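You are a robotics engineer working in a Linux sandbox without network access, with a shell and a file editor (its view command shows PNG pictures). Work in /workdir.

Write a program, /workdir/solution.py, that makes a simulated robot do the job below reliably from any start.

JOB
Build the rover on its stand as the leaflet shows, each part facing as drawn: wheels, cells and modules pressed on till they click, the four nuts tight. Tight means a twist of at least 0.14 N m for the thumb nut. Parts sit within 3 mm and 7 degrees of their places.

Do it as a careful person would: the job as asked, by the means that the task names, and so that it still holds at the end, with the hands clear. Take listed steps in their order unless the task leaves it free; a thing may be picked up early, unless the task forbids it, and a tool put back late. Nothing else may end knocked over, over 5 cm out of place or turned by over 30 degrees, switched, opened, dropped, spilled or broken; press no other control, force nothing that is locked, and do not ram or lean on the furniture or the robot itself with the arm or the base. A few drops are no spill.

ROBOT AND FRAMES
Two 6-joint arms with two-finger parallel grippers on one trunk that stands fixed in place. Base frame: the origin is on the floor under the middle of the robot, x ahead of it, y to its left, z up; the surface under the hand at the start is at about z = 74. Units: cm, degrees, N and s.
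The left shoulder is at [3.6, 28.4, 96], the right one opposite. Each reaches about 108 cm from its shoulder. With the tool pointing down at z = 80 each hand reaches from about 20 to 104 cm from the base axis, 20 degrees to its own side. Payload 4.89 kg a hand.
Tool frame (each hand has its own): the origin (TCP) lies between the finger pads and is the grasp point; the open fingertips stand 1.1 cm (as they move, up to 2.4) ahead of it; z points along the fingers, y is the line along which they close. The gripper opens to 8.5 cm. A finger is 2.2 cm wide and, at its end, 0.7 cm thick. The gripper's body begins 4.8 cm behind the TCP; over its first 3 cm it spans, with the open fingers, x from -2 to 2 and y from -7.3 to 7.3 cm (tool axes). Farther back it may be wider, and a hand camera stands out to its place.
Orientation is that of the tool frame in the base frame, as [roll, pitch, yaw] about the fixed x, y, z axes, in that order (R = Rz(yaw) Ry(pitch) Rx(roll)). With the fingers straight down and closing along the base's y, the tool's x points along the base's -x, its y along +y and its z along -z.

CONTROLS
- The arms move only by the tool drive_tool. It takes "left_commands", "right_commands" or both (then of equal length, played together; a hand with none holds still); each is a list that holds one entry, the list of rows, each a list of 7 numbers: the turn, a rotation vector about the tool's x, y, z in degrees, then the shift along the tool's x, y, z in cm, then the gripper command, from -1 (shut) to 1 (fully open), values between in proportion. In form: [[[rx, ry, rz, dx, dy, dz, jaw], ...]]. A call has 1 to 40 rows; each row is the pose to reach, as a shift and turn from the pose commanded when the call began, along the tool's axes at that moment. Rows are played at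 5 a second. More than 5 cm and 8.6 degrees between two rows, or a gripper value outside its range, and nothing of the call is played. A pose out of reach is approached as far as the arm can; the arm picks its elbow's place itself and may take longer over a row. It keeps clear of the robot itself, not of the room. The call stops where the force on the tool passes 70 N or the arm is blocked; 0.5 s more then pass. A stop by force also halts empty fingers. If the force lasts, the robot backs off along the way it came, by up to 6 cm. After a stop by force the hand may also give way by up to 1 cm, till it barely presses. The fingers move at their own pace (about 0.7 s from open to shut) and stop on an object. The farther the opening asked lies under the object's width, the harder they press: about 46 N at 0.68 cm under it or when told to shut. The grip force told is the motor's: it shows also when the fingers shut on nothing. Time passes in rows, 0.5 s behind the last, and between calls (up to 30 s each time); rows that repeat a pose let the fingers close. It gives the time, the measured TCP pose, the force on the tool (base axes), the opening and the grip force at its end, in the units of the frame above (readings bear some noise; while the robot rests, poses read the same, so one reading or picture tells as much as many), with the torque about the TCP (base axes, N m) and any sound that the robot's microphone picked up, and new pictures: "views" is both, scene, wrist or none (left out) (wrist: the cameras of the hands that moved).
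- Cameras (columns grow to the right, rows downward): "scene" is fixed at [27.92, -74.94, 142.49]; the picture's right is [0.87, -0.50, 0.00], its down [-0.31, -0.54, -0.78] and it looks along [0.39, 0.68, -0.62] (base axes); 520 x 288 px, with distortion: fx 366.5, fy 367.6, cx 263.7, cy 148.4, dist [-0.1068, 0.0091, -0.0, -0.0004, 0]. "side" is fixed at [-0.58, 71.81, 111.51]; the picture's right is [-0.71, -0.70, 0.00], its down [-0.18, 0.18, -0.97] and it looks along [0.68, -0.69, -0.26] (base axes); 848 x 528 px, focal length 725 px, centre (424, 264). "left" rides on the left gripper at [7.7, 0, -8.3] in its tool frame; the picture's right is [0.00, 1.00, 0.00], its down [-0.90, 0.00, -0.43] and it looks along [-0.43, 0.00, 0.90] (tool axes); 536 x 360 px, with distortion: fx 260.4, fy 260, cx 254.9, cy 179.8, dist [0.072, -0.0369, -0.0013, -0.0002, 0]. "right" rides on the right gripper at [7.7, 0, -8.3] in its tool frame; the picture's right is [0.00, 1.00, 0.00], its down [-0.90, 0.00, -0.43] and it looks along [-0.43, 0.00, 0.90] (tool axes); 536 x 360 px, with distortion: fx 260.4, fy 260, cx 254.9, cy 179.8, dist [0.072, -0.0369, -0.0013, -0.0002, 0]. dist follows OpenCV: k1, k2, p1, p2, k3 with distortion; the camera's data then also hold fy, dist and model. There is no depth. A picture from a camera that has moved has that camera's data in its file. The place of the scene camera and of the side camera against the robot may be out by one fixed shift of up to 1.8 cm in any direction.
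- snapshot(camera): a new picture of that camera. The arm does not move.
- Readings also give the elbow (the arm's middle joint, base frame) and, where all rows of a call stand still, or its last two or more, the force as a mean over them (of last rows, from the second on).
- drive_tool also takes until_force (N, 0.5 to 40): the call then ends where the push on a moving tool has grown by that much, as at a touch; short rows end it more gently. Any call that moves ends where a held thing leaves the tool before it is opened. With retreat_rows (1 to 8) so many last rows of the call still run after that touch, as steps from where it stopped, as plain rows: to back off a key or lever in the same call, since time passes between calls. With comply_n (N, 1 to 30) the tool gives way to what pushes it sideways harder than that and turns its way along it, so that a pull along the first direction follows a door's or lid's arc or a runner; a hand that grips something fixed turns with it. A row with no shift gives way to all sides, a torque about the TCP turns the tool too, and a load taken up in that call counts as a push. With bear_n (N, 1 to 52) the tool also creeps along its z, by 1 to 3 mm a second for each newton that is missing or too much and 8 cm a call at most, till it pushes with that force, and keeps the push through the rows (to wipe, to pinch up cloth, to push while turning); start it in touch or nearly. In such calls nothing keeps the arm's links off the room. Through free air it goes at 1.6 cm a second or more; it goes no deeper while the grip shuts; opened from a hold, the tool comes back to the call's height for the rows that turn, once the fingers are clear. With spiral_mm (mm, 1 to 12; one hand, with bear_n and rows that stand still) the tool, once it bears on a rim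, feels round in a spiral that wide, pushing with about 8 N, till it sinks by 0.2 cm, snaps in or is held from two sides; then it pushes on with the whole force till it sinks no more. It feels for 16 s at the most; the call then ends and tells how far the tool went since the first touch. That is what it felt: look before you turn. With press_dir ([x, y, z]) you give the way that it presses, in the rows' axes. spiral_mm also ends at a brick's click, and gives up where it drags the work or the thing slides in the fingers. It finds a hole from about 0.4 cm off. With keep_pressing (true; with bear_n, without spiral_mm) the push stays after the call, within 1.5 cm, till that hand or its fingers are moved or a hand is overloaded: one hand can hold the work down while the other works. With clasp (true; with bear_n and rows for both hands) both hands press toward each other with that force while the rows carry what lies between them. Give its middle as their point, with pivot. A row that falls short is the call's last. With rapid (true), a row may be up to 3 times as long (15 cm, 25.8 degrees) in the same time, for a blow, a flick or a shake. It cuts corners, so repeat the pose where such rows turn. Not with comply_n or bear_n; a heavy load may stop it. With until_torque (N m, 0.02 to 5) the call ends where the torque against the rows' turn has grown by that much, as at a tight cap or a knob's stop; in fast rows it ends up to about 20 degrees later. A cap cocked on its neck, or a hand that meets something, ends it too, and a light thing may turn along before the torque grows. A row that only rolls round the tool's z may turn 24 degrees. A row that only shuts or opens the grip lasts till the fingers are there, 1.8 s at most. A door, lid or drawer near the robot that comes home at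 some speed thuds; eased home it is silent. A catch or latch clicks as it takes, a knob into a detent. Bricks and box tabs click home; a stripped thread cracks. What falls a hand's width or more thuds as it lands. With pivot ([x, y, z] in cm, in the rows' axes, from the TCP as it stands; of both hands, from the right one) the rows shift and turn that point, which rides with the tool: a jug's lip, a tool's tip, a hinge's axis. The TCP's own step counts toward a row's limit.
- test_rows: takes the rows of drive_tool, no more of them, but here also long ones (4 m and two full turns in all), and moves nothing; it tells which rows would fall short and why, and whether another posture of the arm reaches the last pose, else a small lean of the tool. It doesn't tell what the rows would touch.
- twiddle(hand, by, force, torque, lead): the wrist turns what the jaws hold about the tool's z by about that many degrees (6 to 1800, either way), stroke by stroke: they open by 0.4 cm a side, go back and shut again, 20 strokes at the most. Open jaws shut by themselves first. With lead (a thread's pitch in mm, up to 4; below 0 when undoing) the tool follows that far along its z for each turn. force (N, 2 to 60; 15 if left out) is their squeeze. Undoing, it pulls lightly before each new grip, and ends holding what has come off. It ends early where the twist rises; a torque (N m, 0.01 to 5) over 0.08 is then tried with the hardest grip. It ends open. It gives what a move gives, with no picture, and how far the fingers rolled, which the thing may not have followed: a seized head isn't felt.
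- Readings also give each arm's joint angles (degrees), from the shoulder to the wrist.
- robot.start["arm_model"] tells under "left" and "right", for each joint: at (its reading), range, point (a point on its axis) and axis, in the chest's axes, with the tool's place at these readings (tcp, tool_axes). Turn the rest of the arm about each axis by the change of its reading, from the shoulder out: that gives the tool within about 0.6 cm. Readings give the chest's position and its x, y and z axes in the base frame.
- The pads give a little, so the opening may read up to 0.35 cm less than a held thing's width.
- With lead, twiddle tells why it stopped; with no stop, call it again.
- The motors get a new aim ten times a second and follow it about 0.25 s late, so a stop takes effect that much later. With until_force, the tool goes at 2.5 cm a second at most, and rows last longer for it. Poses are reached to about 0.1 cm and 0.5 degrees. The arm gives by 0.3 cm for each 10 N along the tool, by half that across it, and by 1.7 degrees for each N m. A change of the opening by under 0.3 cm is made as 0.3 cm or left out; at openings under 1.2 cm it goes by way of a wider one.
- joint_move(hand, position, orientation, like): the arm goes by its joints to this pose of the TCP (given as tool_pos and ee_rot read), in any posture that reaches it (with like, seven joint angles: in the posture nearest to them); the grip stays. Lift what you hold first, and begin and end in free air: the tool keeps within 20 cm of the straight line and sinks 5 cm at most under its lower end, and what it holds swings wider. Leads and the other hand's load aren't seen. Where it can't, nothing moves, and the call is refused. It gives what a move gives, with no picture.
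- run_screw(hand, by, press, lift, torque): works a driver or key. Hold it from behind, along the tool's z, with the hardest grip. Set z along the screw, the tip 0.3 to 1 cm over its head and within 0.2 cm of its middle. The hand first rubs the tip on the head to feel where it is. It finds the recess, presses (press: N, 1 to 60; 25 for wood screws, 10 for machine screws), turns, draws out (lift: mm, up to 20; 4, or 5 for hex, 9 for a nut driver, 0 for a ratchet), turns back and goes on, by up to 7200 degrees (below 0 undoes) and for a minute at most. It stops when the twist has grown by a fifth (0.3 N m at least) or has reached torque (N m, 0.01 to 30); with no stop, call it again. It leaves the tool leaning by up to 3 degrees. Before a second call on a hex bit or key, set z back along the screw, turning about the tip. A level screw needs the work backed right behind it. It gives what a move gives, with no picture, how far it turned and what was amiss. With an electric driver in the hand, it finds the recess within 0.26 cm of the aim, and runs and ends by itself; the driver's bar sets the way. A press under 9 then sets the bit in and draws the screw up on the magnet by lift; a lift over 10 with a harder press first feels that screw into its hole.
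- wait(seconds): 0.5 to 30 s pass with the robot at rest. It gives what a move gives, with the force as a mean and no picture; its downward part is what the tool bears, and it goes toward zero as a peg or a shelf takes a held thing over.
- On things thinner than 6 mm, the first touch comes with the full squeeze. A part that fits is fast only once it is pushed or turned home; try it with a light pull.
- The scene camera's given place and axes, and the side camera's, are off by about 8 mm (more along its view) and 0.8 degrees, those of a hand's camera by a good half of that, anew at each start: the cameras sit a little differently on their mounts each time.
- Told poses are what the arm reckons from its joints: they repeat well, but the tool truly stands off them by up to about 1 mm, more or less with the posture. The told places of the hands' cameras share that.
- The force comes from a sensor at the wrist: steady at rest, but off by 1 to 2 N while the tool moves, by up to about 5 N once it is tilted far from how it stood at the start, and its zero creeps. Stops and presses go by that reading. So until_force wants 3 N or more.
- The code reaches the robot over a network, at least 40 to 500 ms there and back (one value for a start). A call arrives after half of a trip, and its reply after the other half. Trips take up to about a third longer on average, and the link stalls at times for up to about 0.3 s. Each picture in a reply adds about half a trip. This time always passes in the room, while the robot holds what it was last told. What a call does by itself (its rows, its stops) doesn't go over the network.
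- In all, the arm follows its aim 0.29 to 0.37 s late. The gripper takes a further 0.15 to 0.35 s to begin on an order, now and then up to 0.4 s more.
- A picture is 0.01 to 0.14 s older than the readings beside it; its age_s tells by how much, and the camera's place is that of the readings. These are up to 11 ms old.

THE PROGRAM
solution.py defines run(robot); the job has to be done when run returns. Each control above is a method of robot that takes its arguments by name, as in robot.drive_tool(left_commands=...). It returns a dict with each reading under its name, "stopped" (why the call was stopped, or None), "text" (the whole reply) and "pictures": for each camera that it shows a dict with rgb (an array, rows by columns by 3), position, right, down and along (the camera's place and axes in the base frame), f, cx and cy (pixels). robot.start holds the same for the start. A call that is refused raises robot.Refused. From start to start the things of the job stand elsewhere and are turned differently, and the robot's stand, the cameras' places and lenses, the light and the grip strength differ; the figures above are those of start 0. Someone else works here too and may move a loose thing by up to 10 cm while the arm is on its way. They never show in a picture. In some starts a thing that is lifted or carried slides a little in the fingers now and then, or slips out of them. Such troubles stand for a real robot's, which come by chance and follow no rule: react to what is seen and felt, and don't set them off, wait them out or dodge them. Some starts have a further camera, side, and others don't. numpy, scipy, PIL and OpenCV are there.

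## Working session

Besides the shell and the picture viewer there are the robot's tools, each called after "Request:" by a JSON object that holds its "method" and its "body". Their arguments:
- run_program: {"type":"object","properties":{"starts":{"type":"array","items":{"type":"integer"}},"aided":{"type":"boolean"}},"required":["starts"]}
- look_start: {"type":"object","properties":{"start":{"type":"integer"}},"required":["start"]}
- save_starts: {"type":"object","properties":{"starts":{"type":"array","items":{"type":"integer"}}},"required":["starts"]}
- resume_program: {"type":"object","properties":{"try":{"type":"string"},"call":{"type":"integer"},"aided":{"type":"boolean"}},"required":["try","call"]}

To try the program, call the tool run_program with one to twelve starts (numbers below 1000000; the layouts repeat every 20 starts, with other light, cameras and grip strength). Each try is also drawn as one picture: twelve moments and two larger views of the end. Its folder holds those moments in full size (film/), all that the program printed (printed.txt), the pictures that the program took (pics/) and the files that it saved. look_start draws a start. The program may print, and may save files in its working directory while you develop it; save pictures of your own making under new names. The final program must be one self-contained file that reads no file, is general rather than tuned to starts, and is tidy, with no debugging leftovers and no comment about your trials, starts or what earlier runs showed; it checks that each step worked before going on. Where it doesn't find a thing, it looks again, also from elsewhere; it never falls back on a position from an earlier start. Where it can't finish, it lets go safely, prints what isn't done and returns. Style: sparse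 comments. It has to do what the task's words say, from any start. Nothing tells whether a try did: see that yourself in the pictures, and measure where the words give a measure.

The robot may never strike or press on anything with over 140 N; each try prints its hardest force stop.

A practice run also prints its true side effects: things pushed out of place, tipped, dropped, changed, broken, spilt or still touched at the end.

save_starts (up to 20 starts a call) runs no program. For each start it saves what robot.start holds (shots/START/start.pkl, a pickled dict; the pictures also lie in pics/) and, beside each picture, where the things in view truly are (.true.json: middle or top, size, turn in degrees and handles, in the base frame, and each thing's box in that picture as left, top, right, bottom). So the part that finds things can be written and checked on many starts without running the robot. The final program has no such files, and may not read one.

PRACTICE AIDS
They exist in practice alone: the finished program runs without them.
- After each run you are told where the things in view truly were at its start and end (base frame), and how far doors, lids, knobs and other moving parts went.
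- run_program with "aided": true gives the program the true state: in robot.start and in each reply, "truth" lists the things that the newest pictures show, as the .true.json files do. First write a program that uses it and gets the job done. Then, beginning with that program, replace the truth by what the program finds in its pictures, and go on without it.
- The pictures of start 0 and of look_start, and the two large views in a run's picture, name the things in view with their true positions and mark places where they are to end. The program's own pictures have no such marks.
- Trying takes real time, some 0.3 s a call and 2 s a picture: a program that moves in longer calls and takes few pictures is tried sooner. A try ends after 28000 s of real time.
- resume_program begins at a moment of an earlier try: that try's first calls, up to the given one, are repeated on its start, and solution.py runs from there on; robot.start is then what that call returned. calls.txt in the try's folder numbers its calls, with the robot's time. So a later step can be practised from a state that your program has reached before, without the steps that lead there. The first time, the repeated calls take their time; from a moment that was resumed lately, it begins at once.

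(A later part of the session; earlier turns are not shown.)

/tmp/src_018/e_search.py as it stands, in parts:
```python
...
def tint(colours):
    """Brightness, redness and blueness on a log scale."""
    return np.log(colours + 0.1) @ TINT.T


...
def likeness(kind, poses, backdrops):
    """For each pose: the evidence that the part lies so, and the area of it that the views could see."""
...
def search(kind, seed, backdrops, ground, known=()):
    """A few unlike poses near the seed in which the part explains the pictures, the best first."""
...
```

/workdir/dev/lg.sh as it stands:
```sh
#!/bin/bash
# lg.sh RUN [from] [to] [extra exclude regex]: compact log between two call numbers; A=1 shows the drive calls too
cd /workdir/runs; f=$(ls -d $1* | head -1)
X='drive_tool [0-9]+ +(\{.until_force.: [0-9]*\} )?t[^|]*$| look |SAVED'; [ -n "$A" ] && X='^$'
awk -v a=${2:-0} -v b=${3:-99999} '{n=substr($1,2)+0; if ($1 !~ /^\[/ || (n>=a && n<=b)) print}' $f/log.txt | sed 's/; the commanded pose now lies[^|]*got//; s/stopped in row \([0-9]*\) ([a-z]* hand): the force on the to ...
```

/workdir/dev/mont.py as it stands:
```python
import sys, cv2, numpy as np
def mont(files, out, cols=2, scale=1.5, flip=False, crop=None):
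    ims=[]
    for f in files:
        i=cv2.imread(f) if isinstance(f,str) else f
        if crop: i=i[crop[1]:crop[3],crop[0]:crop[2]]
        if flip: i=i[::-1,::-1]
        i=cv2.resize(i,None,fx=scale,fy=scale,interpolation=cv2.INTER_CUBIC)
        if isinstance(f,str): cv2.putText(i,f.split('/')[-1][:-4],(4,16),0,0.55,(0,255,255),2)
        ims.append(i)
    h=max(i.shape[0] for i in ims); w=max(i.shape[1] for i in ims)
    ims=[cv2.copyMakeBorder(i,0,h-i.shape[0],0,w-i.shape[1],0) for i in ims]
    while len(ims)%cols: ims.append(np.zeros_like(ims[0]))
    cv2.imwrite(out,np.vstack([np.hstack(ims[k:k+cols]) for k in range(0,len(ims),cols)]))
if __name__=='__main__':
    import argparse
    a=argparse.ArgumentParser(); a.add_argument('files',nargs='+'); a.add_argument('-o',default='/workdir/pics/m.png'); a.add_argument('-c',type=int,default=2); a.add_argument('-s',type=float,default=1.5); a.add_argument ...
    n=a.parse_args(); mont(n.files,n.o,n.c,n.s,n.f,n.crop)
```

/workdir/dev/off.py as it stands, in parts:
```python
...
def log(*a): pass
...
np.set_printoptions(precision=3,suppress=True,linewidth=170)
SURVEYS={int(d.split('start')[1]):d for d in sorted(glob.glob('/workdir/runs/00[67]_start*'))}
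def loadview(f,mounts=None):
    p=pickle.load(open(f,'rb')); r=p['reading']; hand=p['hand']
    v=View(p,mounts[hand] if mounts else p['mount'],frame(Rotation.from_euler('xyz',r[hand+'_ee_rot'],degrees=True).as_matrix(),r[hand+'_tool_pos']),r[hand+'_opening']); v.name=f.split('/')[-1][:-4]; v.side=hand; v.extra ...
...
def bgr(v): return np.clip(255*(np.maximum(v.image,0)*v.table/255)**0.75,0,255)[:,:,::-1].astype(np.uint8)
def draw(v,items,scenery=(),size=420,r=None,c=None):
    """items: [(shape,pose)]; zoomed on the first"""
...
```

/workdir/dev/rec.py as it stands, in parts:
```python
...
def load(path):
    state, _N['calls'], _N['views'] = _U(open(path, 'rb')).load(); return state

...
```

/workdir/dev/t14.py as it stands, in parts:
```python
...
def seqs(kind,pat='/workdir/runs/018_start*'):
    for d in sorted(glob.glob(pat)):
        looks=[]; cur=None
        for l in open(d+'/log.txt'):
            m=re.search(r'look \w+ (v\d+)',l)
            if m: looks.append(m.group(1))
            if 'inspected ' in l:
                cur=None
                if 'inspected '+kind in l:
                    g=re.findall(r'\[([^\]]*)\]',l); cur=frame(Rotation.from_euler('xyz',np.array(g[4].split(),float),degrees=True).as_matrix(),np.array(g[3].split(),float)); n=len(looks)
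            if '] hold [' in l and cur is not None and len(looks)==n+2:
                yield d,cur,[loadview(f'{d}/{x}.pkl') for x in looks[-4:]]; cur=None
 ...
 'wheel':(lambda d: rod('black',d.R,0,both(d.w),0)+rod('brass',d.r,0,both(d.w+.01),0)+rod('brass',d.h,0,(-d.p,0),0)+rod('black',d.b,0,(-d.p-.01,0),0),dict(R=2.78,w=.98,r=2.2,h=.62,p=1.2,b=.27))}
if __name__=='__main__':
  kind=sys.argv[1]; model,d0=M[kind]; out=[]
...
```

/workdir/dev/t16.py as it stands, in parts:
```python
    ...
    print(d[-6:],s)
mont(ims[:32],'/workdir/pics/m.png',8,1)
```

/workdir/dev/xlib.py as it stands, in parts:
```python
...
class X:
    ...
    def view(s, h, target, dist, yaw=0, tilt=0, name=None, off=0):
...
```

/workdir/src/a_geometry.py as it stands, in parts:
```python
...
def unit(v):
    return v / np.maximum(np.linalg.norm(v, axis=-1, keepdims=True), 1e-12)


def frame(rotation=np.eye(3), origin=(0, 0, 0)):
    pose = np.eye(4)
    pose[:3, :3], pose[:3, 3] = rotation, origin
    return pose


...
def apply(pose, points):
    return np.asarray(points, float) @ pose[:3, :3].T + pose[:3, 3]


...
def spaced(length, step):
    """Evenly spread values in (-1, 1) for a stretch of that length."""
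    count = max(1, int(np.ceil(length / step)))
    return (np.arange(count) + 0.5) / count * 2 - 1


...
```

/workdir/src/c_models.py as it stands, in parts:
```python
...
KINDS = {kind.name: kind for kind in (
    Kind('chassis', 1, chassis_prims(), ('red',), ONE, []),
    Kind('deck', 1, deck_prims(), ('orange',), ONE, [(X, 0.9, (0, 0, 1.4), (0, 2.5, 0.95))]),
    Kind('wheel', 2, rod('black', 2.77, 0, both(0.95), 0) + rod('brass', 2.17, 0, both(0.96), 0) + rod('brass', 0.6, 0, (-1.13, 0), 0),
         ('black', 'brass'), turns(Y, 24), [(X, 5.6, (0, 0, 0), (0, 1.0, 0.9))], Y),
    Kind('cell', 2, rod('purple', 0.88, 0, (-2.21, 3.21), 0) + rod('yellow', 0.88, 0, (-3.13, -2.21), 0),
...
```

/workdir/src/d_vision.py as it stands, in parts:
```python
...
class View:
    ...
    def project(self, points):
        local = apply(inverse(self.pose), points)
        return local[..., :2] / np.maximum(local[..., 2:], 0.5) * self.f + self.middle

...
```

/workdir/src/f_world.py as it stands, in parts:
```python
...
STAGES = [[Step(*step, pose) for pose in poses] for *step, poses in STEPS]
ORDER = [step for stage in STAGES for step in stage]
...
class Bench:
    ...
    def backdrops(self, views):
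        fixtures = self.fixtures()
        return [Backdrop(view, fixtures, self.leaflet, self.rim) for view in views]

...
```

Request:
{"method": "run_program", "body": {"starts": [0,1,2,3,4,5,6,7]}}

```text
start 0: the program ran to its end; ended at 2177 s after 1074 calls; force stops 0; side effects: none; picture: runs/019_start0/film.png
truly, at the start (base frame, cm): rover motor middle [58.1, 20.7, 75.2], turned 15.0 degrees; rover motor middle [52.8, -8.2, 75.2], turned 167.0 degrees; deck spacer middle [60.0, 37.2, 75.8], turned -160.0 degrees; deck spacer middle [51.5, 17.1, 75.8], turned -116.0 degrees; deck spacer middle [67.5, 19.6, 75.8], turned 91.0 degrees; deck spacer middle [78.8, 17.1, 75.8], turned 75.0 degrees; rover deck middle [85.9, -32.7, 75.4], turned 103.0 degrees; rover wheel middle [56.2, 31.4, 77.2], turned 0.0 degrees; rover wheel middle [56.2, -15.4, 77.2], turned 180.0 degrees; rover cell middle [69.9, 39.4, 74.9], turned -122.0 degrees; rover cell middle [87.5, 38.0, 74.9], turned 92.0 degrees; thumb nut middle [49.3, -19.0, 74.6], turned 22.0 degrees; thumb nut middle [64.1, -22.8, 74.6], turned -64.0 degrees; thumb nut middle [55.7, 1.8, 74.6], turned -54.0 degrees; thumb nut middle [53.4, -29.0, 74.6], turned -16.0 degrees; control board middle [54.2, 8.2, 75.2], turned -25.0 degrees
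truly, at the end (base frame, cm): rover motor middle [73.7, 13.4, 77.8], turned 90.0 degrees; rover motor middle [73.6, 2.6, 77.8], turned 90.0 degrees; deck spacer middle [78.4, 3.4, 78.4], turned -157.0 degrees; deck spacer middle [61.8, 4.2, 78.4], turned -129.0 degrees; deck spacer middle [61.9, 12.1, 78.4], turned 92.0 degrees; deck spacer middle [78.5, 12.6, 78.4], turned 118.0 degrees; rover deck middle [85.9, -32.7, 75.4], turned 103.0 degrees; rover wheel middle [71.6, 15.4, 77.7], turned 4.0 degrees; rover wheel middle [71.5, 0.7, 77.7], turned 153.0 degrees; rover cell middle [64.4, 8.1, 77.8], turned -90.0 degrees; rover cell middle [67.6, 8.1, 77.8], turned -90.0 degrees; thumb nut middle [49.3, -19.0, 74.6], turned 22.0 degrees; thumb nut middle [64.1, -22.8, 74.6], turned -64.0 degrees; thumb nut middle [55.7, 1.8, 74.6], turned -54.0 degrees; thumb nut middle [53.4, -29.0, 74.6], turned -16.0 degrees; control board middle [54.2, 8.2, 75.2], turned -25.0 degrees
wheel: no grip is free
spacer: it is not in its place
spacer: it does not go in
spacer: none is in sight
spacer: none is in sight
spacer: none is in sight
spacer: none is in sight
spacer: none is in sight
spacer: the spacer is not where it was
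spacer: none is in sight
spacer: none is in sight
spacer: none is in sight
spacer: none is in sight
spacer: none is in sight
spacer: none is in sight
spacer: none is in sight
spacer: none is in sight
spacer: none is in sight
Stopped: the spacer could not be put in. Not in place: spacer, deck, nut, nut, nut, nut, board, driver, sonar, radio

start 1: the program ran to its end; ended at 2079 s after 1173 calls; force stops 0; side effects: none; picture: runs/019_start1/film.png
truly, at the start (base frame, cm): rover motor middle [47.4, 18.9, 75.2], turned -14.0 degrees; rover motor middle [45.8, -9.1, 75.2], turned 155.0 degrees; deck spacer middle [44.6, 9.5, 75.8], turned 155.0 degrees; deck spacer middle [40.5, 9.1, 75.8], turned -122.0 degrees; deck spacer middle [76.4, 31.0, 75.8], turned 95.0 degrees; deck spacer middle [48.9, 13.0, 75.8], turned -114.0 degrees; rover deck middle [71.5, -33.5, 75.4], turned -80.0 degrees; rover wheel middle [46.2, 26.4, 77.2], turned 0.0 degrees; rover wheel middle [46.2, -20.4, 77.2], turned 180.0 degrees; rover cell middle [58.1, 42.1, 74.9], turned 139.0 degrees; rover cell middle [67.4, 14.7, 74.9], turned -22.0 degrees; thumb nut middle [53.8, -34.0, 74.6], turned 171.0 degrees; thumb nut middle [44.8, -0.5, 74.6], turned -3.0 degrees; thumb nut middle [53.2, -6.7, 74.6], turned -87.0 degrees; thumb nut middle [62.6, -47.4, 74.6], turned -97.0 degrees; control board middle [76.6, 17.6, 75.2], turned 7.0 degrees
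truly, at the end (base frame, cm): rover motor middle [63.6, 8.4, 77.8], turned 90.0 degrees; rover motor middle [63.6, -2.4, 77.8], turned 90.0 degrees; deck spacer middle [51.8, 7.1, 78.4], turned 159.0 degrees; deck spacer middle [68.4, 7.6, 78.4], turned -84.0 degrees; deck spacer middle [68.4, -1.6, 78.4], turned 98.0 degrees; deck spacer middle [51.8, -0.9, 78.4], turned -127.0 degrees; rover deck middle [71.5, -33.5, 75.4], turned -80.0 degrees; rover wheel middle [61.5, 10.4, 77.7], turned 27.0 degrees; rover wheel middle [61.5, -4.3, 77.7], turned 144.0 degrees; rover cell middle [57.6, 3.1, 77.8], turned -90.0 degrees; rover cell middle [54.4, 3.1, 77.7], turned -90.0 degrees; thumb nut middle [53.8, -34.0, 74.6], turned 171.0 degrees; thumb nut middle [44.8, -0.5, 74.6], turned -3.0 degrees; thumb nut middle [53.2, -6.7, 74.6], turned -87.0 degrees; thumb nut middle [62.6, -47.4, 74.6], turned -97.0 degrees; control board middle [76.6, 17.6, 75.2], turned 7.0 degrees
spacer: it is not in its place
spacer: it does not go in
spacer: it does not go in
spacer: it is not in its place
spacer: it does not go in
spacer: it is not in its place
spacer: none is in sight
spacer: none is in sight
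spacer: none is in sight
spacer: none is in sight
spacer: none is in sight
spacer: none is in sight
spacer: none is in sight
spacer: none is in sight
spacer: none is in sight
spacer: none is in sight
spacer: none is in sight
Stopped: the spacer could not be put in. Not in place: spacer, spacer, spacer, deck, nut, nut, nut, nut, board, driver, sonar, radio

start 2: the program ran to its end; ended at 1099 s after 520 calls; force stops 0; side effects: none; picture: runs/019_start2/film.png
truly, at the start (base frame, cm): rover motor middle [44.1, 10.3, 75.2], turned -29.0 degrees; rover motor middle [39.5, -17.6, 75.2], turned 161.0 degrees; deck spacer middle [67.9, 14.2, 75.8], turned -118.0 degrees; deck spacer middle [64.3, 20.3, 75.8], turned -50.0 degrees; deck spacer middle [42.1, 2.7, 75.8], turned -95.0 degrees; deck spacer middle [57.5, 8.2, 75.8], turned -28.0 degrees; rover deck middle [50.4, -46.6, 75.4], turned -110.0 degrees; rover wheel middle [41.2, 21.4, 77.2], turned 0.0 degrees; rover wheel middle [41.2, -25.4, 77.2], turned 180.0 degrees; rover cell middle [82.7, 27.1, 74.9], turned 72.0 degrees; rover cell middle [70.3, 28.7, 74.9], turned 89.0 degrees; thumb nut middle [47.2, -14.1, 74.6], turned 124.0 degrees; thumb nut middle [35.9, -50.1, 74.6], turned -82.0 degrees; thumb nut middle [71.0, -20.1, 74.6], turned 141.0 degrees; thumb nut middle [34.5, -41.7, 74.6], turned 151.0 degrees; control board middle [38.9, -8.5, 75.2], turned 15.0 degrees
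truly, at the end (base frame, cm): rover motor middle [58.6, 3.5, 77.8], turned 90.0 degrees; rover motor middle [58.6, -7.3, 77.8], turned 167.0 degrees; deck spacer middle [67.9, 14.2, 75.8], turned -118.0 degrees; deck spacer middle [64.3, 20.3, 75.8], turned -50.0 degrees; deck spacer middle [42.1, 2.7, 75.8], turned -95.0 degrees; deck spacer middle [40.9, 11.0, 75.8], turned -43.0 degrees; rover deck middle [50.4, -46.6, 75.4], turned -110.0 degrees; rover wheel middle [56.5, 5.4, 77.7], turned 27.0 degrees; rover wheel middle [41.4, -29.1, 75.4], turned 95.0 degrees; rover cell middle [82.7, 27.1, 74.9], turned 72.0 degrees; rover cell middle [70.3, 28.7, 74.9], turned 89.0 degrees; thumb nut middle [47.2, -14.1, 74.6], turned 124.0 degrees; thumb nut middle [35.9, -50.1, 74.6], turned -82.0 degrees; thumb nut middle [71.0, -20.1, 74.6], turned 141.0 degrees; thumb nut middle [34.5, -41.7, 74.6], turned 151.0 degrees; control board middle [38.9, -8.5, 75.2], turned 15.0 degrees
wheel: it does not go in
wheel: the wheel is not where it was
wheel: it does not go in
wheel: no grip is free
wheel: no grip is free
wheel: no grip is free
wheel: no grip is free
wheel: no grip is free
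wheel: no grip is free
wheel: no grip is free
wheel: no grip is free
wheel: no grip is free
wheel: no grip is free
Stopped: the wheel could not be put in. Not in place: wheel, cell, cell, spacer, spacer, spacer, spacer, deck, nut, nut, nut, nut, board, driver, sonar, radio

start 3: the program ran to its end; ended at 3038 s after 1471 calls; force stops 0; side effects: none; picture: runs/019_start3/film.png
truly, at the start (base frame, cm): rover motor middle [42.7, 27.3, 75.2], turned 5.0 degrees; rover motor middle [37.8, -2.4, 75.2], turned 165.0 degrees; deck spacer middle [58.9, 24.7, 75.8], turned 147.0 degrees; deck spacer middle [63.0, 22.2, 75.8], turned 148.0 degrees; deck spacer middle [52.3, 21.6, 75.8], turned -3.0 degrees; deck spacer middle [69.9, 17.0, 75.8], turned -122.0 degrees; rover deck middle [67.4, -31.5, 75.4], turned 169.0 degrees; rover wheel middle [41.2, 36.4, 77.2], turned 0.0 degrees; rover wheel middle [41.2, -10.4, 77.2], turned 180.0 degrees; rover cell middle [49.6, 45.7, 74.9], turned 89.0 degrees; rover cell middle [61.0, 40.5, 74.9], turned -86.0 degrees; thumb nut middle [69.3, 9.2, 74.6], turned 84.0 degrees; thumb nut middle [44.6, -17.5, 74.6], turned 54.0 degrees; thumb nut middle [39.1, -33.9, 74.6], turned -50.0 degrees; thumb nut middle [42.0, -28.0, 74.6], turned 122.0 degrees; control board middle [62.2, -4.3, 75.7], turned -90.0 degrees
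truly, at the end (base frame, cm): rover motor middle [58.5, 18.4, 77.8], turned 91.0 degrees; rover motor middle [58.8, 7.6, 77.8], turned 91.0 degrees; deck spacer middle [47.0, 8.8, 78.4], turned 140.0 degrees; deck spacer middle [63.4, 17.7, 78.4], turned 110.0 degrees; deck spacer middle [51.9, 21.2, 74.6], turned -58.0 degrees; deck spacer middle [46.7, 16.8, 78.4], turned -124.0 degrees; rover deck middle [67.4, -31.5, 75.4], turned 169.0 degrees; rover wheel middle [56.7, 5.6, 77.7], turned -152.0 degrees; rover wheel middle [56.4, 20.3, 77.7], turned -164.0 degrees; rover cell middle [49.4, 12.8, 77.8], turned -89.0 degrees; rover cell middle [52.6, 12.9, 77.8], turned -89.0 degrees; thumb nut middle [69.3, 9.2, 74.6], turned 84.0 degrees; thumb nut middle [44.6, -17.5, 74.6], turned 54.0 degrees; thumb nut middle [39.1, -33.9, 74.6], turned -50.0 degrees; thumb nut middle [42.0, -28.0, 74.6], turned 122.0 degrees; control board middle [62.2, -4.3, 75.7], turned -90.0 degrees
wheel: it does not go in
wheel: it does not go in
wheel: it does not go in
wheel: it does not go in
spacer: it is not in its place
spacer: it does not go in
spacer: it does not go in
spacer: it is not in its place
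spacer: no grip is free
spacer: no grip is free
spacer: no grip is free
spacer: no grip is free
spacer: no grip is free
spacer: no grip is free
spacer: no grip is free
spacer: no grip is free
spacer: no grip is free
spacer: no grip is free
spacer: no grip is free
spacer: no grip is free
spacer: no grip is free
Stopped: the spacer could not be put in. Not in place: spacer, spacer, spacer, deck, nut, nut, nut, nut, board, driver, sonar, radio

start 4: the program ran to its end; ended at 2819 s after 1558 calls; force stops 0; side effects: none; picture: runs/019_start4/film.png
truly, at the start (base frame, cm): rover motor middle [38.9, 16.7, 75.2], turned 7.0 degrees; rover motor middle [40.9, 2.1, 75.2], turned 154.0 degrees; deck spacer middle [53.4, 22.6, 75.8], turned -112.0 degrees; deck spacer middle [53.4, 4.2, 75.8], turned -85.0 degrees; deck spacer middle [34.2, 26.0, 75.8], turned 175.0 degrees; deck spacer middle [57.5, 22.2, 75.8], turned 119.0 degrees; rover deck middle [69.6, -22.6, 75.4], turned 149.0 degrees; rover wheel middle [41.2, 36.4, 77.2], turned 0.0 degrees; rover wheel middle [41.2, -10.4, 77.2], turned 180.0 degrees; rover cell middle [71.5, 17.8, 74.9], turned 49.0 degrees; rover cell middle [69.5, 42.3, 74.9], turned -67.0 degrees; thumb nut middle [36.9, -34.5, 74.6], turned -113.0 degrees; thumb nut middle [53.4, -20.1, 74.6], turned -11.0 degrees; thumb nut middle [37.1, 10.2, 74.6], turned -42.0 degrees; thumb nut middle [47.1, -14.0, 74.6], turned 93.0 degrees; control board middle [49.9, -29.6, 75.2], turned 18.0 degrees
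truly, at the end (base frame, cm): rover motor middle [58.4, 18.4, 77.8], turned 91.0 degrees; rover motor middle [58.7, 7.6, 77.8], turned 91.0 degrees; deck spacer middle [63.5, 8.5, 78.4], turned -100.0 degrees; deck spacer middle [46.8, 8.8, 78.4], turned -98.0 degrees; deck spacer middle [63.3, 17.7, 78.4], turned -137.0 degrees; deck spacer middle [46.7, 16.8, 78.4], turned 56.0 degrees; rover deck middle [69.6, -22.6, 75.4], turned 149.0 degrees; rover wheel middle [56.3, 20.3, 77.7], turned 24.0 degrees; rover wheel middle [56.6, 5.6, 77.7], turned 166.0 degrees; rover cell middle [52.6, 12.9, 77.8], turned -90.0 degrees; rover cell middle [49.4, 12.8, 77.7], turned -89.0 degrees; thumb nut middle [36.9, -34.5, 74.6], turned -113.0 degrees; thumb nut middle [53.4, -20.1, 74.6], turned -11.0 degrees; thumb nut middle [37.1, 10.2, 74.6], turned -42.0 degrees; thumb nut middle [47.1, -14.0, 74.6], turned 93.0 degrees; control board middle [49.9, -29.6, 75.2], turned 18.0 degrees
wheel: it does not go in
wheel: it does not go in
wheel: it does not go in
cell: the left hand stopped in row 4 (left hand): the held thing left the tool
spacer: it is not in its place
spacer: it does not go in
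spacer: the right hand stopped in row 9 (right hand): the held thing left the tool
spacer: it does not go in
spacer: it does not go in
spacer: it is not in its place
spacer: it does not go in
spacer: none is in sight
spacer: none is in sight
spacer: none is in sight
spacer: none is in sight
spacer: none is in sight
spacer: none is in sight
spacer: none is in sight
spacer: none is in sight
spacer: none is in sight
spacer: none is in sight
Stopped: the spacer could not be put in. Not in place: spacer, spacer, deck, nut, nut, nut, nut, board, driver, sonar, radio

start 5: the program ran to its end; ended at 1843 s after 1058 calls; force stops 0; side effects: none; picture: runs/019_start5/film.png
truly, at the start (base frame, cm): rover motor middle [41.7, 21.2, 75.2], turned -23.0 degrees; rover motor middle [38.2, -1.5, 75.2], turned 151.0 degrees; deck spacer middle [35.5, 20.6, 75.8], turned 110.0 degrees; deck spacer middle [64.7, 27.5, 75.8], turned 42.0 degrees; deck spacer middle [62.5, 37.6, 75.8], turned -170.0 degrees; deck spacer middle [75.7, 31.8, 75.8], turned -41.0 degrees; rover deck middle [63.8, -33.6, 75.4], turned 79.0 degrees; rover wheel middle [41.2, 31.4, 77.2], turned 0.0 degrees; rover wheel middle [41.2, -15.4, 77.2], turned -180.0 degrees; rover cell middle [68.2, 9.8, 74.9], turned 104.0 degrees; rover cell middle [50.7, 40.5, 74.9], turned -148.0 degrees; thumb nut middle [45.0, -5.5, 74.6], turned 3.0 degrees; thumb nut middle [38.9, -7.6, 74.6], turned -43.0 degrees; thumb nut middle [48.7, -24.4, 74.6], turned -144.0 degrees; thumb nut middle [43.9, -35.2, 74.6], turned 31.0 degrees; control board middle [68.5, -7.3, 75.2], turned 12.0 degrees
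truly, at the end (base frame, cm): rover motor middle [58.5, 13.4, 77.8], turned 91.0 degrees; rover motor middle [58.6, 2.6, 77.8], turned 91.0 degrees; deck spacer middle [46.7, 11.9, 78.4], turned 110.0 degrees; deck spacer middle [46.8, 3.9, 78.4], turned 58.0 degrees; deck spacer middle [63.2, 12.7, 78.4], turned 175.0 degrees; deck spacer middle [63.5, 3.5, 78.4], turned -49.0 degrees; rover deck middle [63.8, -33.6, 75.4], turned 79.0 degrees; rover wheel middle [56.3, 15.3, 77.7], turned 27.0 degrees; rover wheel middle [56.5, 0.7, 77.7], turned 150.0 degrees; rover cell middle [49.4, 7.9, 77.8], turned -89.0 degrees; rover cell middle [52.6, 7.9, 77.8], turned -89.0 degrees; thumb nut middle [45.0, -5.5, 74.6], turned 3.0 degrees; thumb nut middle [38.9, -7.6, 74.6], turned -43.0 degrees; thumb nut middle [48.7, -24.4, 74.6], turned -144.0 degrees; thumb nut middle [43.9, -35.2, 74.6], turned 31.0 degrees; control board middle [68.5, -7.3, 75.2], turned 12.0 degrees
spacer: it is not in its place
spacer: it does not go in
spacer: it is not in its place
spacer: it does not go in
spacer: it is not in its place
spacer: none is in sight
spacer: none is in sight
spacer: none is in sight
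spacer: none is in sight
spacer: none is in sight
spacer: none is in sight
spacer: none is in sight
spacer: none is in sight
spacer: none is in sight
spacer: none is in sight
spacer: none is in sight
spacer: none is in sight
Stopped: the spacer could not be put in. Not in place: spacer, spacer, spacer, deck, nut, nut, nut, nut, board, driver, sonar, radio

start 6: the program ran to its end; ended at 2149 s after 1081 calls; force stops 0; side effects: none; picture: runs/019_start6/film.png
truly, at the start (base frame, cm): rover motor middle [50.0, 11.3, 75.2], turned -13.0 degrees; rover motor middle [51.9, -10.2, 75.2], turned -171.0 degrees; deck spacer middle [79.1, 22.4, 75.8], turned -74.0 degrees; deck spacer middle [68.5, 12.4, 75.8], turned -173.0 degrees; deck spacer middle [74.1, 24.4, 75.8], turned 171.0 degrees; deck spacer middle [78.8, 13.9, 75.8], turned 45.0 degrees; rover deck middle [89.2, -36.6, 75.4], turned 95.0 degrees; rover wheel middle [51.2, 26.4, 77.2], turned 0.0 degrees; rover wheel middle [51.2, -20.4, 77.2], turned 180.0 degrees; rover cell middle [60.6, 35.8, 74.9], turned -36.0 degrees; rover cell middle [79.3, 38.6, 74.9], turned -147.0 degrees; thumb nut middle [46.1, -32.1, 74.6], turned -83.0 degrees; thumb nut middle [51.1, -1.8, 74.6], turned 90.0 degrees; thumb nut middle [54.6, -41.1, 74.6], turned -9.0 degrees; thumb nut middle [79.6, -11.6, 74.6], turned 102.0 degrees; control board middle [70.1, -31.3, 75.2], turned 123.0 degrees
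truly, at the end (base frame, cm): rover motor middle [68.6, 8.4, 77.8], turned 90.0 degrees; rover motor middle [68.7, -2.4, 77.8], turned 91.0 degrees; deck spacer middle [56.8, -1.1, 78.4], turned -57.0 degrees; deck spacer middle [73.5, -1.6, 78.4], turned 157.0 degrees; deck spacer middle [73.5, 7.6, 78.4], turned 173.0 degrees; deck spacer middle [56.8, 6.9, 78.4], turned 48.0 degrees; rover deck middle [89.2, -36.6, 75.4], turned 95.0 degrees; rover wheel middle [66.5, 10.3, 77.7], turned 28.0 degrees; rover wheel middle [66.6, -4.4, 77.7], turned 162.0 degrees; rover cell middle [59.4, 2.9, 77.8], turned -89.0 degrees; rover cell middle [62.6, 2.9, 77.8], turned -90.0 degrees; thumb nut middle [46.1, -32.1, 74.6], turned -83.0 degrees; thumb nut middle [51.1, -1.8, 74.6], turned 90.0 degrees; thumb nut middle [54.6, -41.1, 74.6], turned -9.0 degrees; thumb nut middle [79.6, -11.6, 74.6], turned 102.0 degrees; control board middle [70.1, -31.3, 75.2], turned 123.0 degrees
cell: the cell is not where it was
spacer: it is not in its place
spacer: it does not go in
spacer: it is not in its place
spacer: none is in sight
spacer: none is in sight
spacer: none is in sight
spacer: none is in sight
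spacer: none is in sight
spacer: none is in sight
spacer: none is in sight
spacer: none is in sight
spacer: none is in sight
spacer: none is in sight
spacer: none is in sight
spacer: none is in sight
spacer: none is in sight
spacer: none is in sight
Stopped: the spacer could not be put in. Not in place: spacer, deck, nut, nut, nut, nut, board, driver, sonar, radio

start 7: the program ran to its end; ended at 2320 s after 1310 calls; force stops 0; side effects: none; picture: runs/019_start7/film.png
truly, at the start (base frame, cm): rover motor middle [53.4, 24.3, 75.2], turned 26.0 degrees; rover motor middle [57.5, -4.0, 75.2], turned -178.0 degrees; deck spacer middle [64.7, 24.0, 75.8], turned -67.0 degrees; deck spacer middle [55.2, 9.9, 75.8], turned -158.0 degrees; deck spacer middle [65.9, 49.8, 75.8], turned 97.0 degrees; deck spacer middle [70.2, 23.6, 75.8], turned 54.0 degrees; rover deck middle [79.7, -27.3, 75.4], turned 17.0 degrees; rover wheel middle [56.2, 36.4, 77.2], turned 0.0 degrees; rover wheel middle [56.2, -10.4, 77.2], turned 180.0 degrees; rover cell middle [88.9, 41.9, 74.9], turned 13.0 degrees; rover cell middle [85.9, 33.7, 74.9], turned -17.0 degrees; thumb nut middle [56.8, -16.0, 74.6], turned -4.0 degrees; thumb nut middle [62.5, -25.2, 74.6], turned 6.0 degrees; thumb nut middle [58.2, -24.9, 74.6], turned -36.0 degrees; thumb nut middle [49.6, -6.1, 74.6], turned 2.0 degrees; control board middle [83.2, -6.1, 75.2], turned -45.0 degrees
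truly, at the end (base frame, cm): rover motor middle [73.5, 18.4, 77.8], turned 91.0 degrees; rover motor middle [73.6, 7.6, 77.8], turned 91.0 degrees; deck spacer middle [61.7, 16.9, 78.4], turned -79.0 degrees; deck spacer middle [61.8, 8.9, 78.4], turned -158.0 degrees; deck spacer middle [78.4, 8.4, 78.4], turned 68.0 degrees; deck spacer middle [78.3, 17.7, 78.4], turned 77.0 degrees; rover deck middle [79.7, -27.3, 75.4], turned 17.0 degrees; rover wheel middle [71.4, 20.3, 77.7], turned 16.0 degrees; rover wheel middle [71.6, 5.6, 77.7], turned 154.0 degrees; rover cell middle [64.4, 12.9, 77.8], turned -89.0 degrees; rover cell middle [67.6, 12.9, 77.7], turned -89.0 degrees; thumb nut middle [56.8, -16.0, 74.6], turned -4.0 degrees; thumb nut middle [62.5, -25.2, 74.6], turned 6.0 degrees; thumb nut middle [58.2, -24.9, 74.6], turned -36.0 degrees; thumb nut middle [49.6, -6.1, 74.6], turned 2.0 degrees; control board middle [83.2, -6.1, 75.2], turned -45.0 degrees
wheel: it does not go in
wheel: it does not go in
spacer: it is not in its place
spacer: it does not go in
spacer: it does not go in
spacer: it is not in its place
spacer: it does not go in
spacer: it is not in its place
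spacer: none is in sight
spacer: none is in sight
spacer: none is in sight
spacer: none is in sight
spacer: none is in sight
spacer: none is in sight
spacer: none is in sight
spacer: none is in sight
spacer: none is in sight
spacer: none is in sight
spacer: none is in sight
Stopped: the spacer could not be put in. Not in place: spacer, spacer, spacer, deck, nut, nut, nut, nut, board, driver, sonar, radio
```

```bash
cd /workdir; grep -h "CHECK" runs/019_start*/log.txt | awk '{k=$4; s[k]=s[k]" "$(NF-1)substr($NF,1,1)} END{for(k in s) print k,s[k]}'; grep -h "spokes" runs/019_start*/log.txt | awk '{printf "%s:%.2f ",$4,$5}'; echo; grep -h "CHECK spacer" runs/019_start[056]/log.txt | cut -c1-140
```

```text
spacer  0.47T 0.52T 0.43F 0.38T 0.52F 0.55T 0.51F 0.46F 0.54F 0.49T 0.58F 0.53T 0.54F 0.52F 0.44T 0.47F 0.42T 0.44F 0.42F 0.42T 0.39T 0.48F 0.44F 0.41T 0.55T 0.57F 0.56F 0.51F
cell  0.48T 0.46T 0.6T 0.58T 0.61T 0.61T 0.58T 0.52T 0.6T 0.58T 0.52T 0.57T 0.6T 0.58T
wheel  0.39T 0.43T 0.43T 0.4T 0.47T 0.43T 0.46T 0.42T 0.43T 0.5T 0.41T 0.46T 0.42T 0.42T 0.46T
motor  0.4T 0.48T 0.46T 0.47T 0.57T 0.54T 0.55T 0.58T 0.52T 0.52T 0.49T 0.47T 0.53T 0.55T 0.52T 0.54T
1.0:0.24 1.0:0.21 1.0:0.47 1.0:0.11 1.0:0.27 1.0:0.24 1.0:0.20 1.0:0.11 1.0:0.35 1.0:0.21 1.0:0.16 1.0:0.22 1.0:0.18 1.0:0.19 1.0:0.13 1.0:0.22 1.0:0.19 1.0:0.21 1.0:0.20 1.0:0.10 1.0:0.30 1.0:0.07 1.0:0.18 1.0:0.08 1.0:0.10 1.0:0.18 1.0:0.11 1.0:0.19 1.0:0.19 1.0:0.22 1.0:0.16 1.0:0.25 1.0:0.20 1.0:0.22 1.0:0.21 1.0:0.12 1.0:0.27 1.0:0.22 1.0:0.30 1.0:0.22 1.0:0.17 1.0:0.20 1.0:0.36 1.0:0.25 1.0:0.34 
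[259 648s] CHECK spacer d[ 0.002 -0.015  0.057] r[ 0.46 -0.27  0.01] [0.06 0.53] 0.47 True
[283 711s] CHECK spacer d[0.017 0.075 0.014] r[ 0.13 -0.35  0.  ] [0.08 0.37] 0.52 True
[307 771s] CHECK spacer d[0.057 0.016 0.017] r[-0.06 -0.99 -0.  ] [0.06 0.99] 0.43 False
[477 1241s] CHECK spacer d[0.033 0.032 0.013] r[-0.04 -1.09 -0.  ] [0.05 1.09] 0.38 True
[234 519s] CHECK spacer d[-0.062 -0.019  0.135] r[ 0.23 -0.62 -0.01] [0.15 0.66] 0.47 False
[393 840s] CHECK spacer d[-0.067  0.018  0.022] r[ 0.22 -0.27  0.01] [0.07 0.35] 0.42 True
[416 900s] CHECK spacer d[ 0.047 -0.016  0.091] r[ 0.06 -0.96  0.01] [0.1  0.96] 0.44 False
[588 1332s] CHECK spacer d[0.043 0.043 0.02 ] r[ 0.09 -1.05 -0.  ] [0.06 1.06] 0.42 False
[282 660s] CHECK spacer d[-0.058 -0.011 -0.028] r[ 0.28 -0.4  -0.  ] [0.07 0.49] 0.42 True
[305 716s] CHECK spacer d[-0.043  0.001 -0.062] r[ 0.24 -0.94 -0.01] [0.08 0.97] 0.39 True
[328 764s] CHECK spacer d[-0.004 -0.067  0.048] r[ 0.32 -0.75  0.  ] [0.08 0.82] 0.48 False
[494 1170s] CHECK spacer d[ 0.048 -0.02   0.003] r[ 0.17 -1.19 -0.01] [0.05 1.2 ] 0.44 False
[535 1279s] CHECK spacer d[ 0.042 -0.013  0.011] r[ 0.23 -1.07  0.  ] [0.05 1.09] 0.41 True
```

```bash
cd /workdir; grep -n -E "SAVED|SETBACK" runs/019_start7/log.txt | head -12 | cut -c1-120; W=170 dev/lg.sh 019_start7 90 175 'realign|plan' | head -70
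```

```text
41:[40 126s] SAVED 40 ==== 0 motor
108:[81 217s] SAVED 81 ==== 1 motor
147:[105 260s] SAVED 105 ==== 2 wheel
217:[149 338s] SAVED 149 ==== 3 wheel
363:[220 484s] SETBACK it does not go in
375:[229 503s] SAVED 229 ==== 3 wheel
518:[298 649s] SETBACK it does not go in
530:[307 668s] SAVED 307 ==== 3 wheel
574:[334 722s] SAVED 334 ==== 4 cell
613:[358 769s] SAVED 358 ==== 5 cell
651:[382 816s] SAVED 382 ==== 6 spacer
690:[406 863s] SAVED 406 ==== 7 spacer
[91] hold [0.605 -0.007 2.26] [-179.93 0.62 -179.91] pre d[-0.029 -0.011 -0.009] r[-0.03 -0.57 0.2] free d[0.031 -0. -0.071] r[-0.01 -0.04 0.] 0.41
[94] review d[0.009 -0.005 -0.018] r[-0.1 0.3 -0.02] aside 0.005 0.45 0.41
[94] left 3.01 F 0.0 d[0.055 0.046 3.009] r[-0.07 -0.06 -0.01] False
[96] left 1.68 F -0.5 d[0.025 0.016 1.679] r[-0.07 -0.06 -0.01] False
[97] left 0.36 F 0.1 d[0.005 -0.024 0.359] r[-0.07 -0.06 -0.01] False
[98] left -0.03 F 0.0 d[0.005 -0.004 -0.031] r[-0.07 -0.06 -0.01] False
[105] CHECK motor d[-0.015 -0.008 0.007] r[0.37 -0.03 0.22] [0.02 0.43] 0.54 True
[109] inspected spacer d[0.01 0.005 -0.03] r[0.14 0.22 -0.] [70.239 23.566 75.804] [-0.01 -0.01 0.] [2.85 0.57 0.]
[111] regrasp fit d[-0.007 0.008 -0.004] r[-0. -0. 0.]
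[112] at grasp d[0.008 -0.034 0.022] r[-0.13 -0.02 -0.]
[114] hold [0.043 0.008 1.163] [179.78 0.27 150.] pre d[0.017 -0.019 0.003] r[0.16 -0.43 0.01] free d[0.053 0.002 -0.085] r[0.02 -0.76 0.] 0.11
[117] review d[-0.044 0.008 -0.031] r[0.08 0.51 0.] aside 0.054 0.16 0.11
[117] left 1.01 F 0.0 d[-0. 0.015 1.007] r[0.14 0.05 -0.1] False
[128] spokes 1.0 0.20361256649004802
[128] inspected wheel d[-0.025 0.023 0.157] r[0. 1.5 -179.64] [56.19 -10.47 77.382] [0. 0. -179.95] [2.35 0.53 0.99]
[130] regrasp fit d[-0.01 -0. -0.019] r[0.05 0. -0.01]
[131] at grasp d[0.05 0.001 -0.005] r[0.05 -0.1 -0.14]
[133] hold [0. -0.002 1.055] [179.53 -0. -90.12] pre d[0.013 0.04 0.009] r[-0.1 0.52 0.02] free d[-0.076 0.001 0.11] r[0. 0.08 0.] 0.35
[136] review d[-0.011 -0.004 0.01] r[0. -0.05 0.03] aside 0.005 0.36 0.35
[136] left 1.90 F 0.0 d[-0.019 -1.901 -0.019] r[-0.05 0.13 -0.14] False
[138] left 0.69 F 2.7 d[0.011 -0.691 0.081] r[-0.05 0.03 -0.14] False
[139] left 0.25 F 0.9 d[-0.019 -0.251 0.081] r[-0.05 0.13 -0.04] False
[140] left 0.03 F 9.7 d[-0.049 -0.031 0.131] r[-0.25 0.13 -0.24] False
[141] left -0.01 F 21.1 d[-0.099 0.009 0.181] r[-0.75 0.03 -0.44] False
[142] l drive_tool 6 t282 [71.36 5.79 79.12] F [1.2 -28.9 1.7] T [-0.31 0.07 -0.1] w 5.56 g 47.9 | heard: snap
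[142] left -0.15 F 28.8 d[-0.129 0.149 0.271] r[-1.15 -0.06 -0.64] True
[149] CHECK wheel d[-0.022 -0.012 0.095] r[3.28 0.02 0.81] [0.1 3.38] 0.42 True
[156] spokes 1.0 0.3634207810817772
[156] inspected wheel d[0.009 -0.054 0.165] r[-0.11 -0. -0.25] [56.211 36.452 77.417] [0.01 0. 179.97] [2.51 0.53 0.99]
[158] regrasp fit d[0.002 0.007 -0.039] r[-0.03 -0. -0.04]
[159] at grasp d[0.037 -0.02 -0.03] r[0.05 -0. -0.02]
[161] hold [-0.017 -0.002 1.017] [-179.66 0. 89.98] pre d[0.002 -0.029 0.005] r[0. 0.29 0.] free d[-0.074 0. 0.101] r[-0. 0.15 -0.] 0.36
[165] review d[-0.009 -0.008 -0.005] r[0. -0. 0.05] aside 0.013 0.38 0.36
[165] left 1.95 F 0.0 d[0.088 1.953 -0.016] r[0.01 0.13 -0.15] False
[167] left 0.75 F 3.5 d[-0.032 0.753 -0.026] r[0.11 0.23 -0.05] False
[168] left 0.73 F 14.5 d[-0.012 0.733 -0.026] r[0.41 0.13 0.15] False
[168] MISS [0. 0. 0.]
[170] review d[-0.008 -0.001 -0.099] r[0. 0.26 0.04] aside 0.070 0.4 0.36
[170] left 2.02 F 0.0 d[0.013 2.019 0.174] r[-0.09 0.03 -0.14] False
[172] left 0.84 F 6.4 d[-0.007 0.839 -0.016] r[0.11 0.03 -0.14] False
[173] left 0.83 F 12.7 d[0.003 0.829 -0.006] r[0.31 0.13 -0.04] False
[173] MISS [-0. 0. -0.14]
[175] review d[0.002 0.005 -0.103] r[0. 0.24 0.03] aside 0.064 0.39 0.36
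[175] left 2.04 F 0.0 d[0.004 2.043 -0.306] r[-0.09 0.03 0.05] False
```

```bash
cd /workdir/dev; cat > t18.py <<'E'
from off import *
import re
def ring(pose,v,y,r,n=72):
    a=np.pi*spaced(n,1); P=apply(pose,np.c_[r*np.cos(a),y+0*a,r*np.sin(a)])
    return a,cv2.remap(v.image,v.project(P).astype(np.float32)[None],None,cv2.INTER_LINEAR)[0]
def items(pat):
  for d in sorted(glob.glob('/workdir/runs/'+pat)):
    looks=[]; sp=None
    for l in open(d+'/log.txt'):
        m=re.search(r'look \w+ (v\d+)',l)
        if m: looks.append(m.group(1))
        if '] spokes' in l: sp=float(l.split()[-1])
        if 'inspected wheel' in l and sp is not None:
            g=re.findall(r'\[([^\]]*)\]',l); pose=frame(Rotation.from_euler('xyz',np.array(g[4].split(),float),degrees=True).as_matrix(),np.array(g[3].split(),float))
            yield d,pose,loadview(f'{d}/{looks[-1]}.pkl'),sp; sp=None
if __name__=='__main__':
  ims=[]
  for d,pose,v,sp in items('019_*'):
    s=np.sign((v.pose-pose)[:3,3]@pose[:3,1]); a,val=ring(pose,v,.92*s,1.45); y=val@(1,0,-1); amp=abs(np.mean(y*np.exp(6j*a)))
    c=v.project(pose[:3,3]); k=170/2/55; M=np.array([[-k,0,85+k*c[0]],[0,-k,85+k*c[1]]]); im=cv2.warpAffine(bgr(v),M,(170,170),flags=cv2.INTER_CUBIC)
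    cv2.putText(im,'%s %.2f %.2f'%(d[-1],sp,amp/y.mean()),(2,12),0,.45,(0,0,255),1); ims.append(im)
  mont(ims[:45],'/workdir/pics/m.png',9,1)
E
python3 t18.py
```

```text
(no output)
```

View /workdir/pics/m.png

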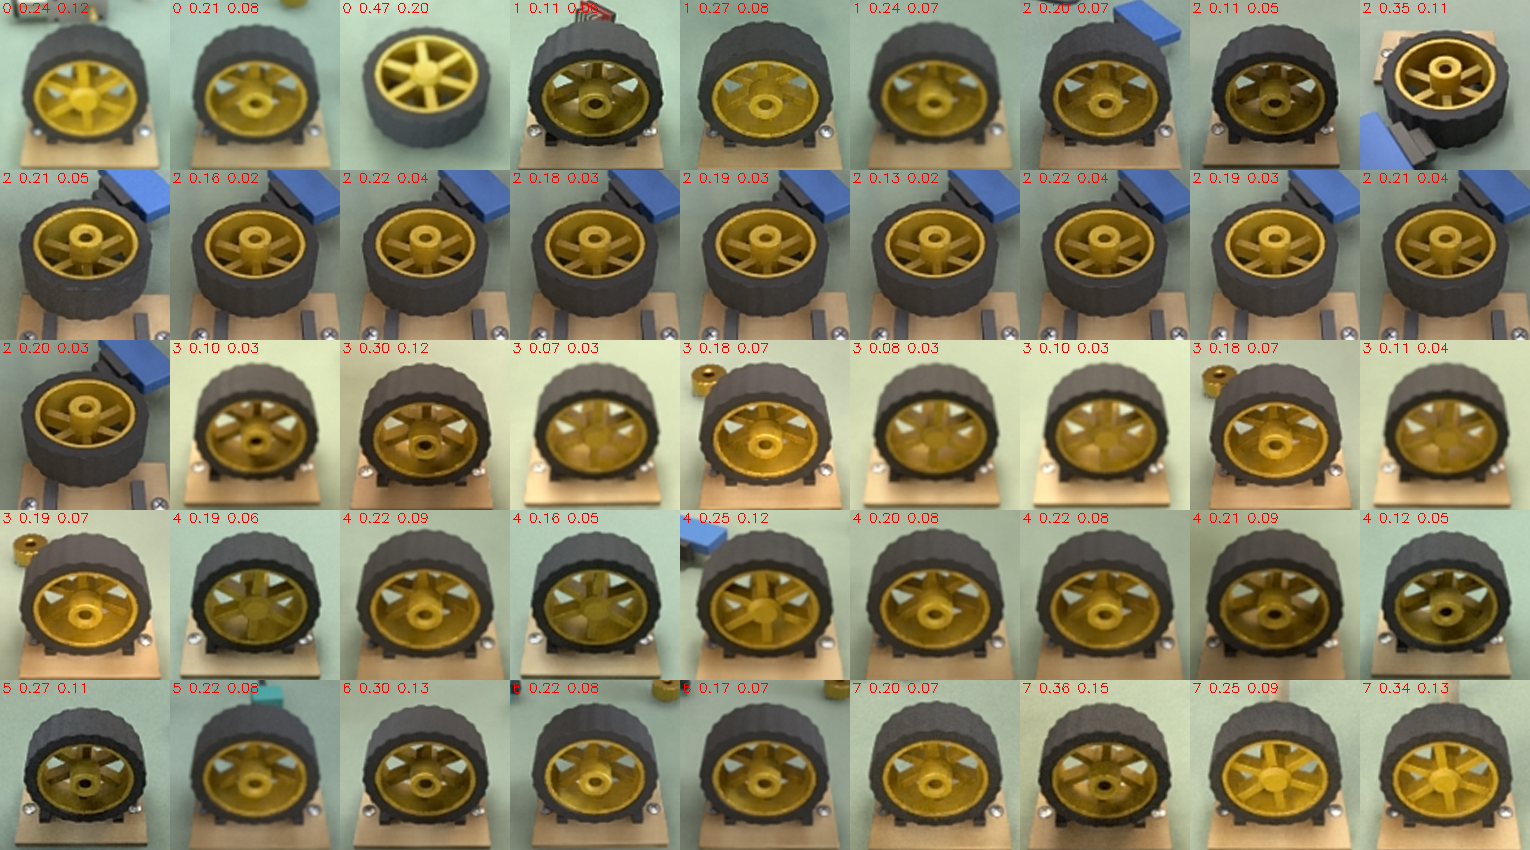

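```bash
cd /workdir/dev; cat > t19.py <<'E'
from t18 import *
def bore(wheel,view,R=0.42,reach=0.24):
    side, around = np.sign((view.pose - wheel)[:3, 3] @ wheel[:3, 1]), np.pi * spaced(12, 1)
    circle = np.c_[np.cos(around), 0 * around, np.sin(around)]
    middles = np.array([(x, 1.13 * side, z) for x in spaced(9, 1) * reach for z in spaced(9, 1) * reach])
    probes = apply(wheel, middles[:, None] + np.vstack([0.08 * circle, R * circle]))
    light = cv2.remap(view.image[..., :2].sum(2), view.project(probes).astype(np.float32), None, cv2.INTER_LINEAR)
    return (np.percentile(light[:, 12:], 20, axis=1) / light[:, :12].mean(1)).max()
if __name__=='__main__':
  S={0,2,21,23,24,26,29,31,32+0,43,44}-{32}
  res={True:[],False:[]}
  for i,(d,pose,v,sp) in enumerate(items('019_*')):
    res[i in S].append(round(float(bore(pose,v)),2))
  print('spokes',sorted(res[True])); print('hub',sorted(res[False]))
  from t14 import seqs
  for d,pose,views in seqs('wheel','/workdir/runs/018_start*'):
    print(d[-1],[(v.name,round(float(bore(pose,v)),2)) for v in views if abs(unit(v.pose[:3,3]-pose[:3,3])@pose[:3,1])>.35])
E
OMP_NUM_THREADS=1 python3 t19.py
```

```text
spokes [0.95, 0.99, 0.99, 1.0, 1.0, 1.0, 1.0, 1.0, 1.01, 3.01]
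hub [0.95, 0.95, 2.0, 2.41, 2.46, 2.46, 2.48, 2.49, 2.49, 2.52, 2.53, 2.55, 2.57, 2.66, 2.69, 2.81, 2.86, 2.89, 2.99, 3.06, 3.15, 3.44, 3.45, 3.54, 4.28, 4.59, 5.4, 5.8, 6.67, 7.18, 7.45, 7.48, 7.62, 13.75, 18.65]
0 [('v034', 1.2), ('v035', 1.47), ('v036', 1.83)]
0 [('v041', 0.97), ('v042', 0.97), ('v043', 0.99), ('v044', 0.99)]
0 [('v050', 0.93), ('v051', 1.83), ('v052', 3.93)]
1 [('v044', 1.85), ('v045', 2.42), ('v046', 2.6)]
1 [('v060', 1.2), ('v061', 1.39), ('v062', 2.07)]
1 [('v069', 1.21), ('v071', 1.47)]
1 [('v083', 0.95), ('v084', 0.95), ('v085', 0.95), ('v086', 0.89)]
2 [('v044', 1.5), ('v045', 2.01), ('v046', 2.01)]
2 [('v053', 1.15), ('v055', 1.67)]
2 [('v058', 1.88), ('v059', 1.78), ('v060', 2.04)]
5 [('v039', 1.84), ('v040', 1.93), ('v041', 2.22)]
5 [('v055', 2.72), ('v056', 2.06), ('v057', 2.21)]
5 [('v071', 2.82), ('v072', 2.6), ('v073', 2.3)]
5 [('v081', 1.44), ('v082', 1.63), ('v083', 2.07)]
```

```bash
cd /workdir/dev; cat > st.py <<'E'
"""load a checkpoint offline"""
from off import *
import re
class _U(pickle.Unpickler):
    def persistent_load(self, i):
        return None if i == 'robot' else KINDS[i[5:]] if i.startswith('kind:') else ORDER[int(i[5:])] if i.startswith('step:') else globals()[i[6:]]
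def state(d,call=None):
    d=glob.glob('/workdir/runs/'+d)[0] if not d.startswith('/') else d
    fs=[f for f in sorted(glob.glob(d+'/state*.pk')) if call is None or int(f[-7:-3])<=call]
    return _U(open(fs[-1],'rb')).load()[0]
def events(d,pat):
    """(call, line, previous view names) for matching log lines"""
    looks=[]
    for l in open(d+'/log.txt'):
        m=re.search(r'look \w+ (v\d+)',l)
        if m: looks.append(m.group(1))
        if re.search(pat,l): yield int(l[1:].split()[0]),l.rstrip(),list(looks)
def V(d,*names): return [loadview(f'{d}/{n}.pkl') for n in names]
E
cat > t20.py <<'E'
from st import *
ims=[]
for d in sorted(glob.glob('/workdir/runs/019_start[0567]')):
    for call,l,looks in events(d,'CHECK spacer'):
        w=state(d,call-3); b=w.bench; vs=V(d,*looks[-2:]); eye=vs[-1].pose
        seat=min((s.seat(b) for s in STAGES[3]),key=lambda s:np.linalg.norm(vs[-1].project(s.middle)-vs[-1].middle))
        B=b.backdrops(vs); e,a=likeness(seat.kind,seat.pose[None],B); 
        px=vs[-1].project(seat.middle+0.3*Z).astype(int); print(d[-1],l[-12:],(e/a).round(2),a.round(1),tint(vs[-1].image[px[1],px[0]]).round(2))
        im=draw(vs[-1],[(seat.kind.shape,seat.pose)],size=190); cv2.putText(im,'%.2f'%(e/a)[0],(4,180),0,.5,(0,255,255),1); ims.append(im)
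mont(ims[:16],'/workdir/pics/m.png',8,1)
E
OMP_NUM_THREADS=1 python3 t20.py
```

```text
0 3] 0.47 True [0.61] [6.2] [0.43 0.08 0.12]
0 7] 0.52 True [0.77] [6.3] [0.4  0.1  0.11]
0 ] 0.43 False [-0.84] [6.8] [0.31 0.12 0.13]
0 9] 0.38 True [0.] [6.7] [0.5  0.09 0.15]
5 ] 0.47 False [0.34] [6.2] [0.31 0.13 0.09]
5 5] 0.42 True [0.62] [6.3] [0.32 0.12 0.09]
5 ] 0.44 False [-1.2] [6.7] [0.28 0.18 0.13]
5 ] 0.42 False [-0.8] [6.7] [0.3  0.14 0.12]
6 9] 0.42 True [0.68] [6.2] [0.47 0.1  0.12]
6 7] 0.39 True [0.78] [6.2] [0.42 0.1  0.1 ]
6 ] 0.48 False [-0.45] [6.7] [0.53 0.11 0.15]
6 ] 0.44 False [-0.04] [6.7] [0.49 0.12 0.15]
6 9] 0.41 True [0.06] [6.7] [0.54 0.12 0.14]
7 6] 0.55 True [0.59] [5.3] [0.06 0.12 0.08]
7 ] 0.57 False [0.22] [6.2] [0.13 0.16 0.02]
7 ] 0.56 False [-1.23] [6.7] [0.1  0.21 0.05]
7 ] 0.51 False [0.04] [6.8] [0.18 0.14 0.09]
```

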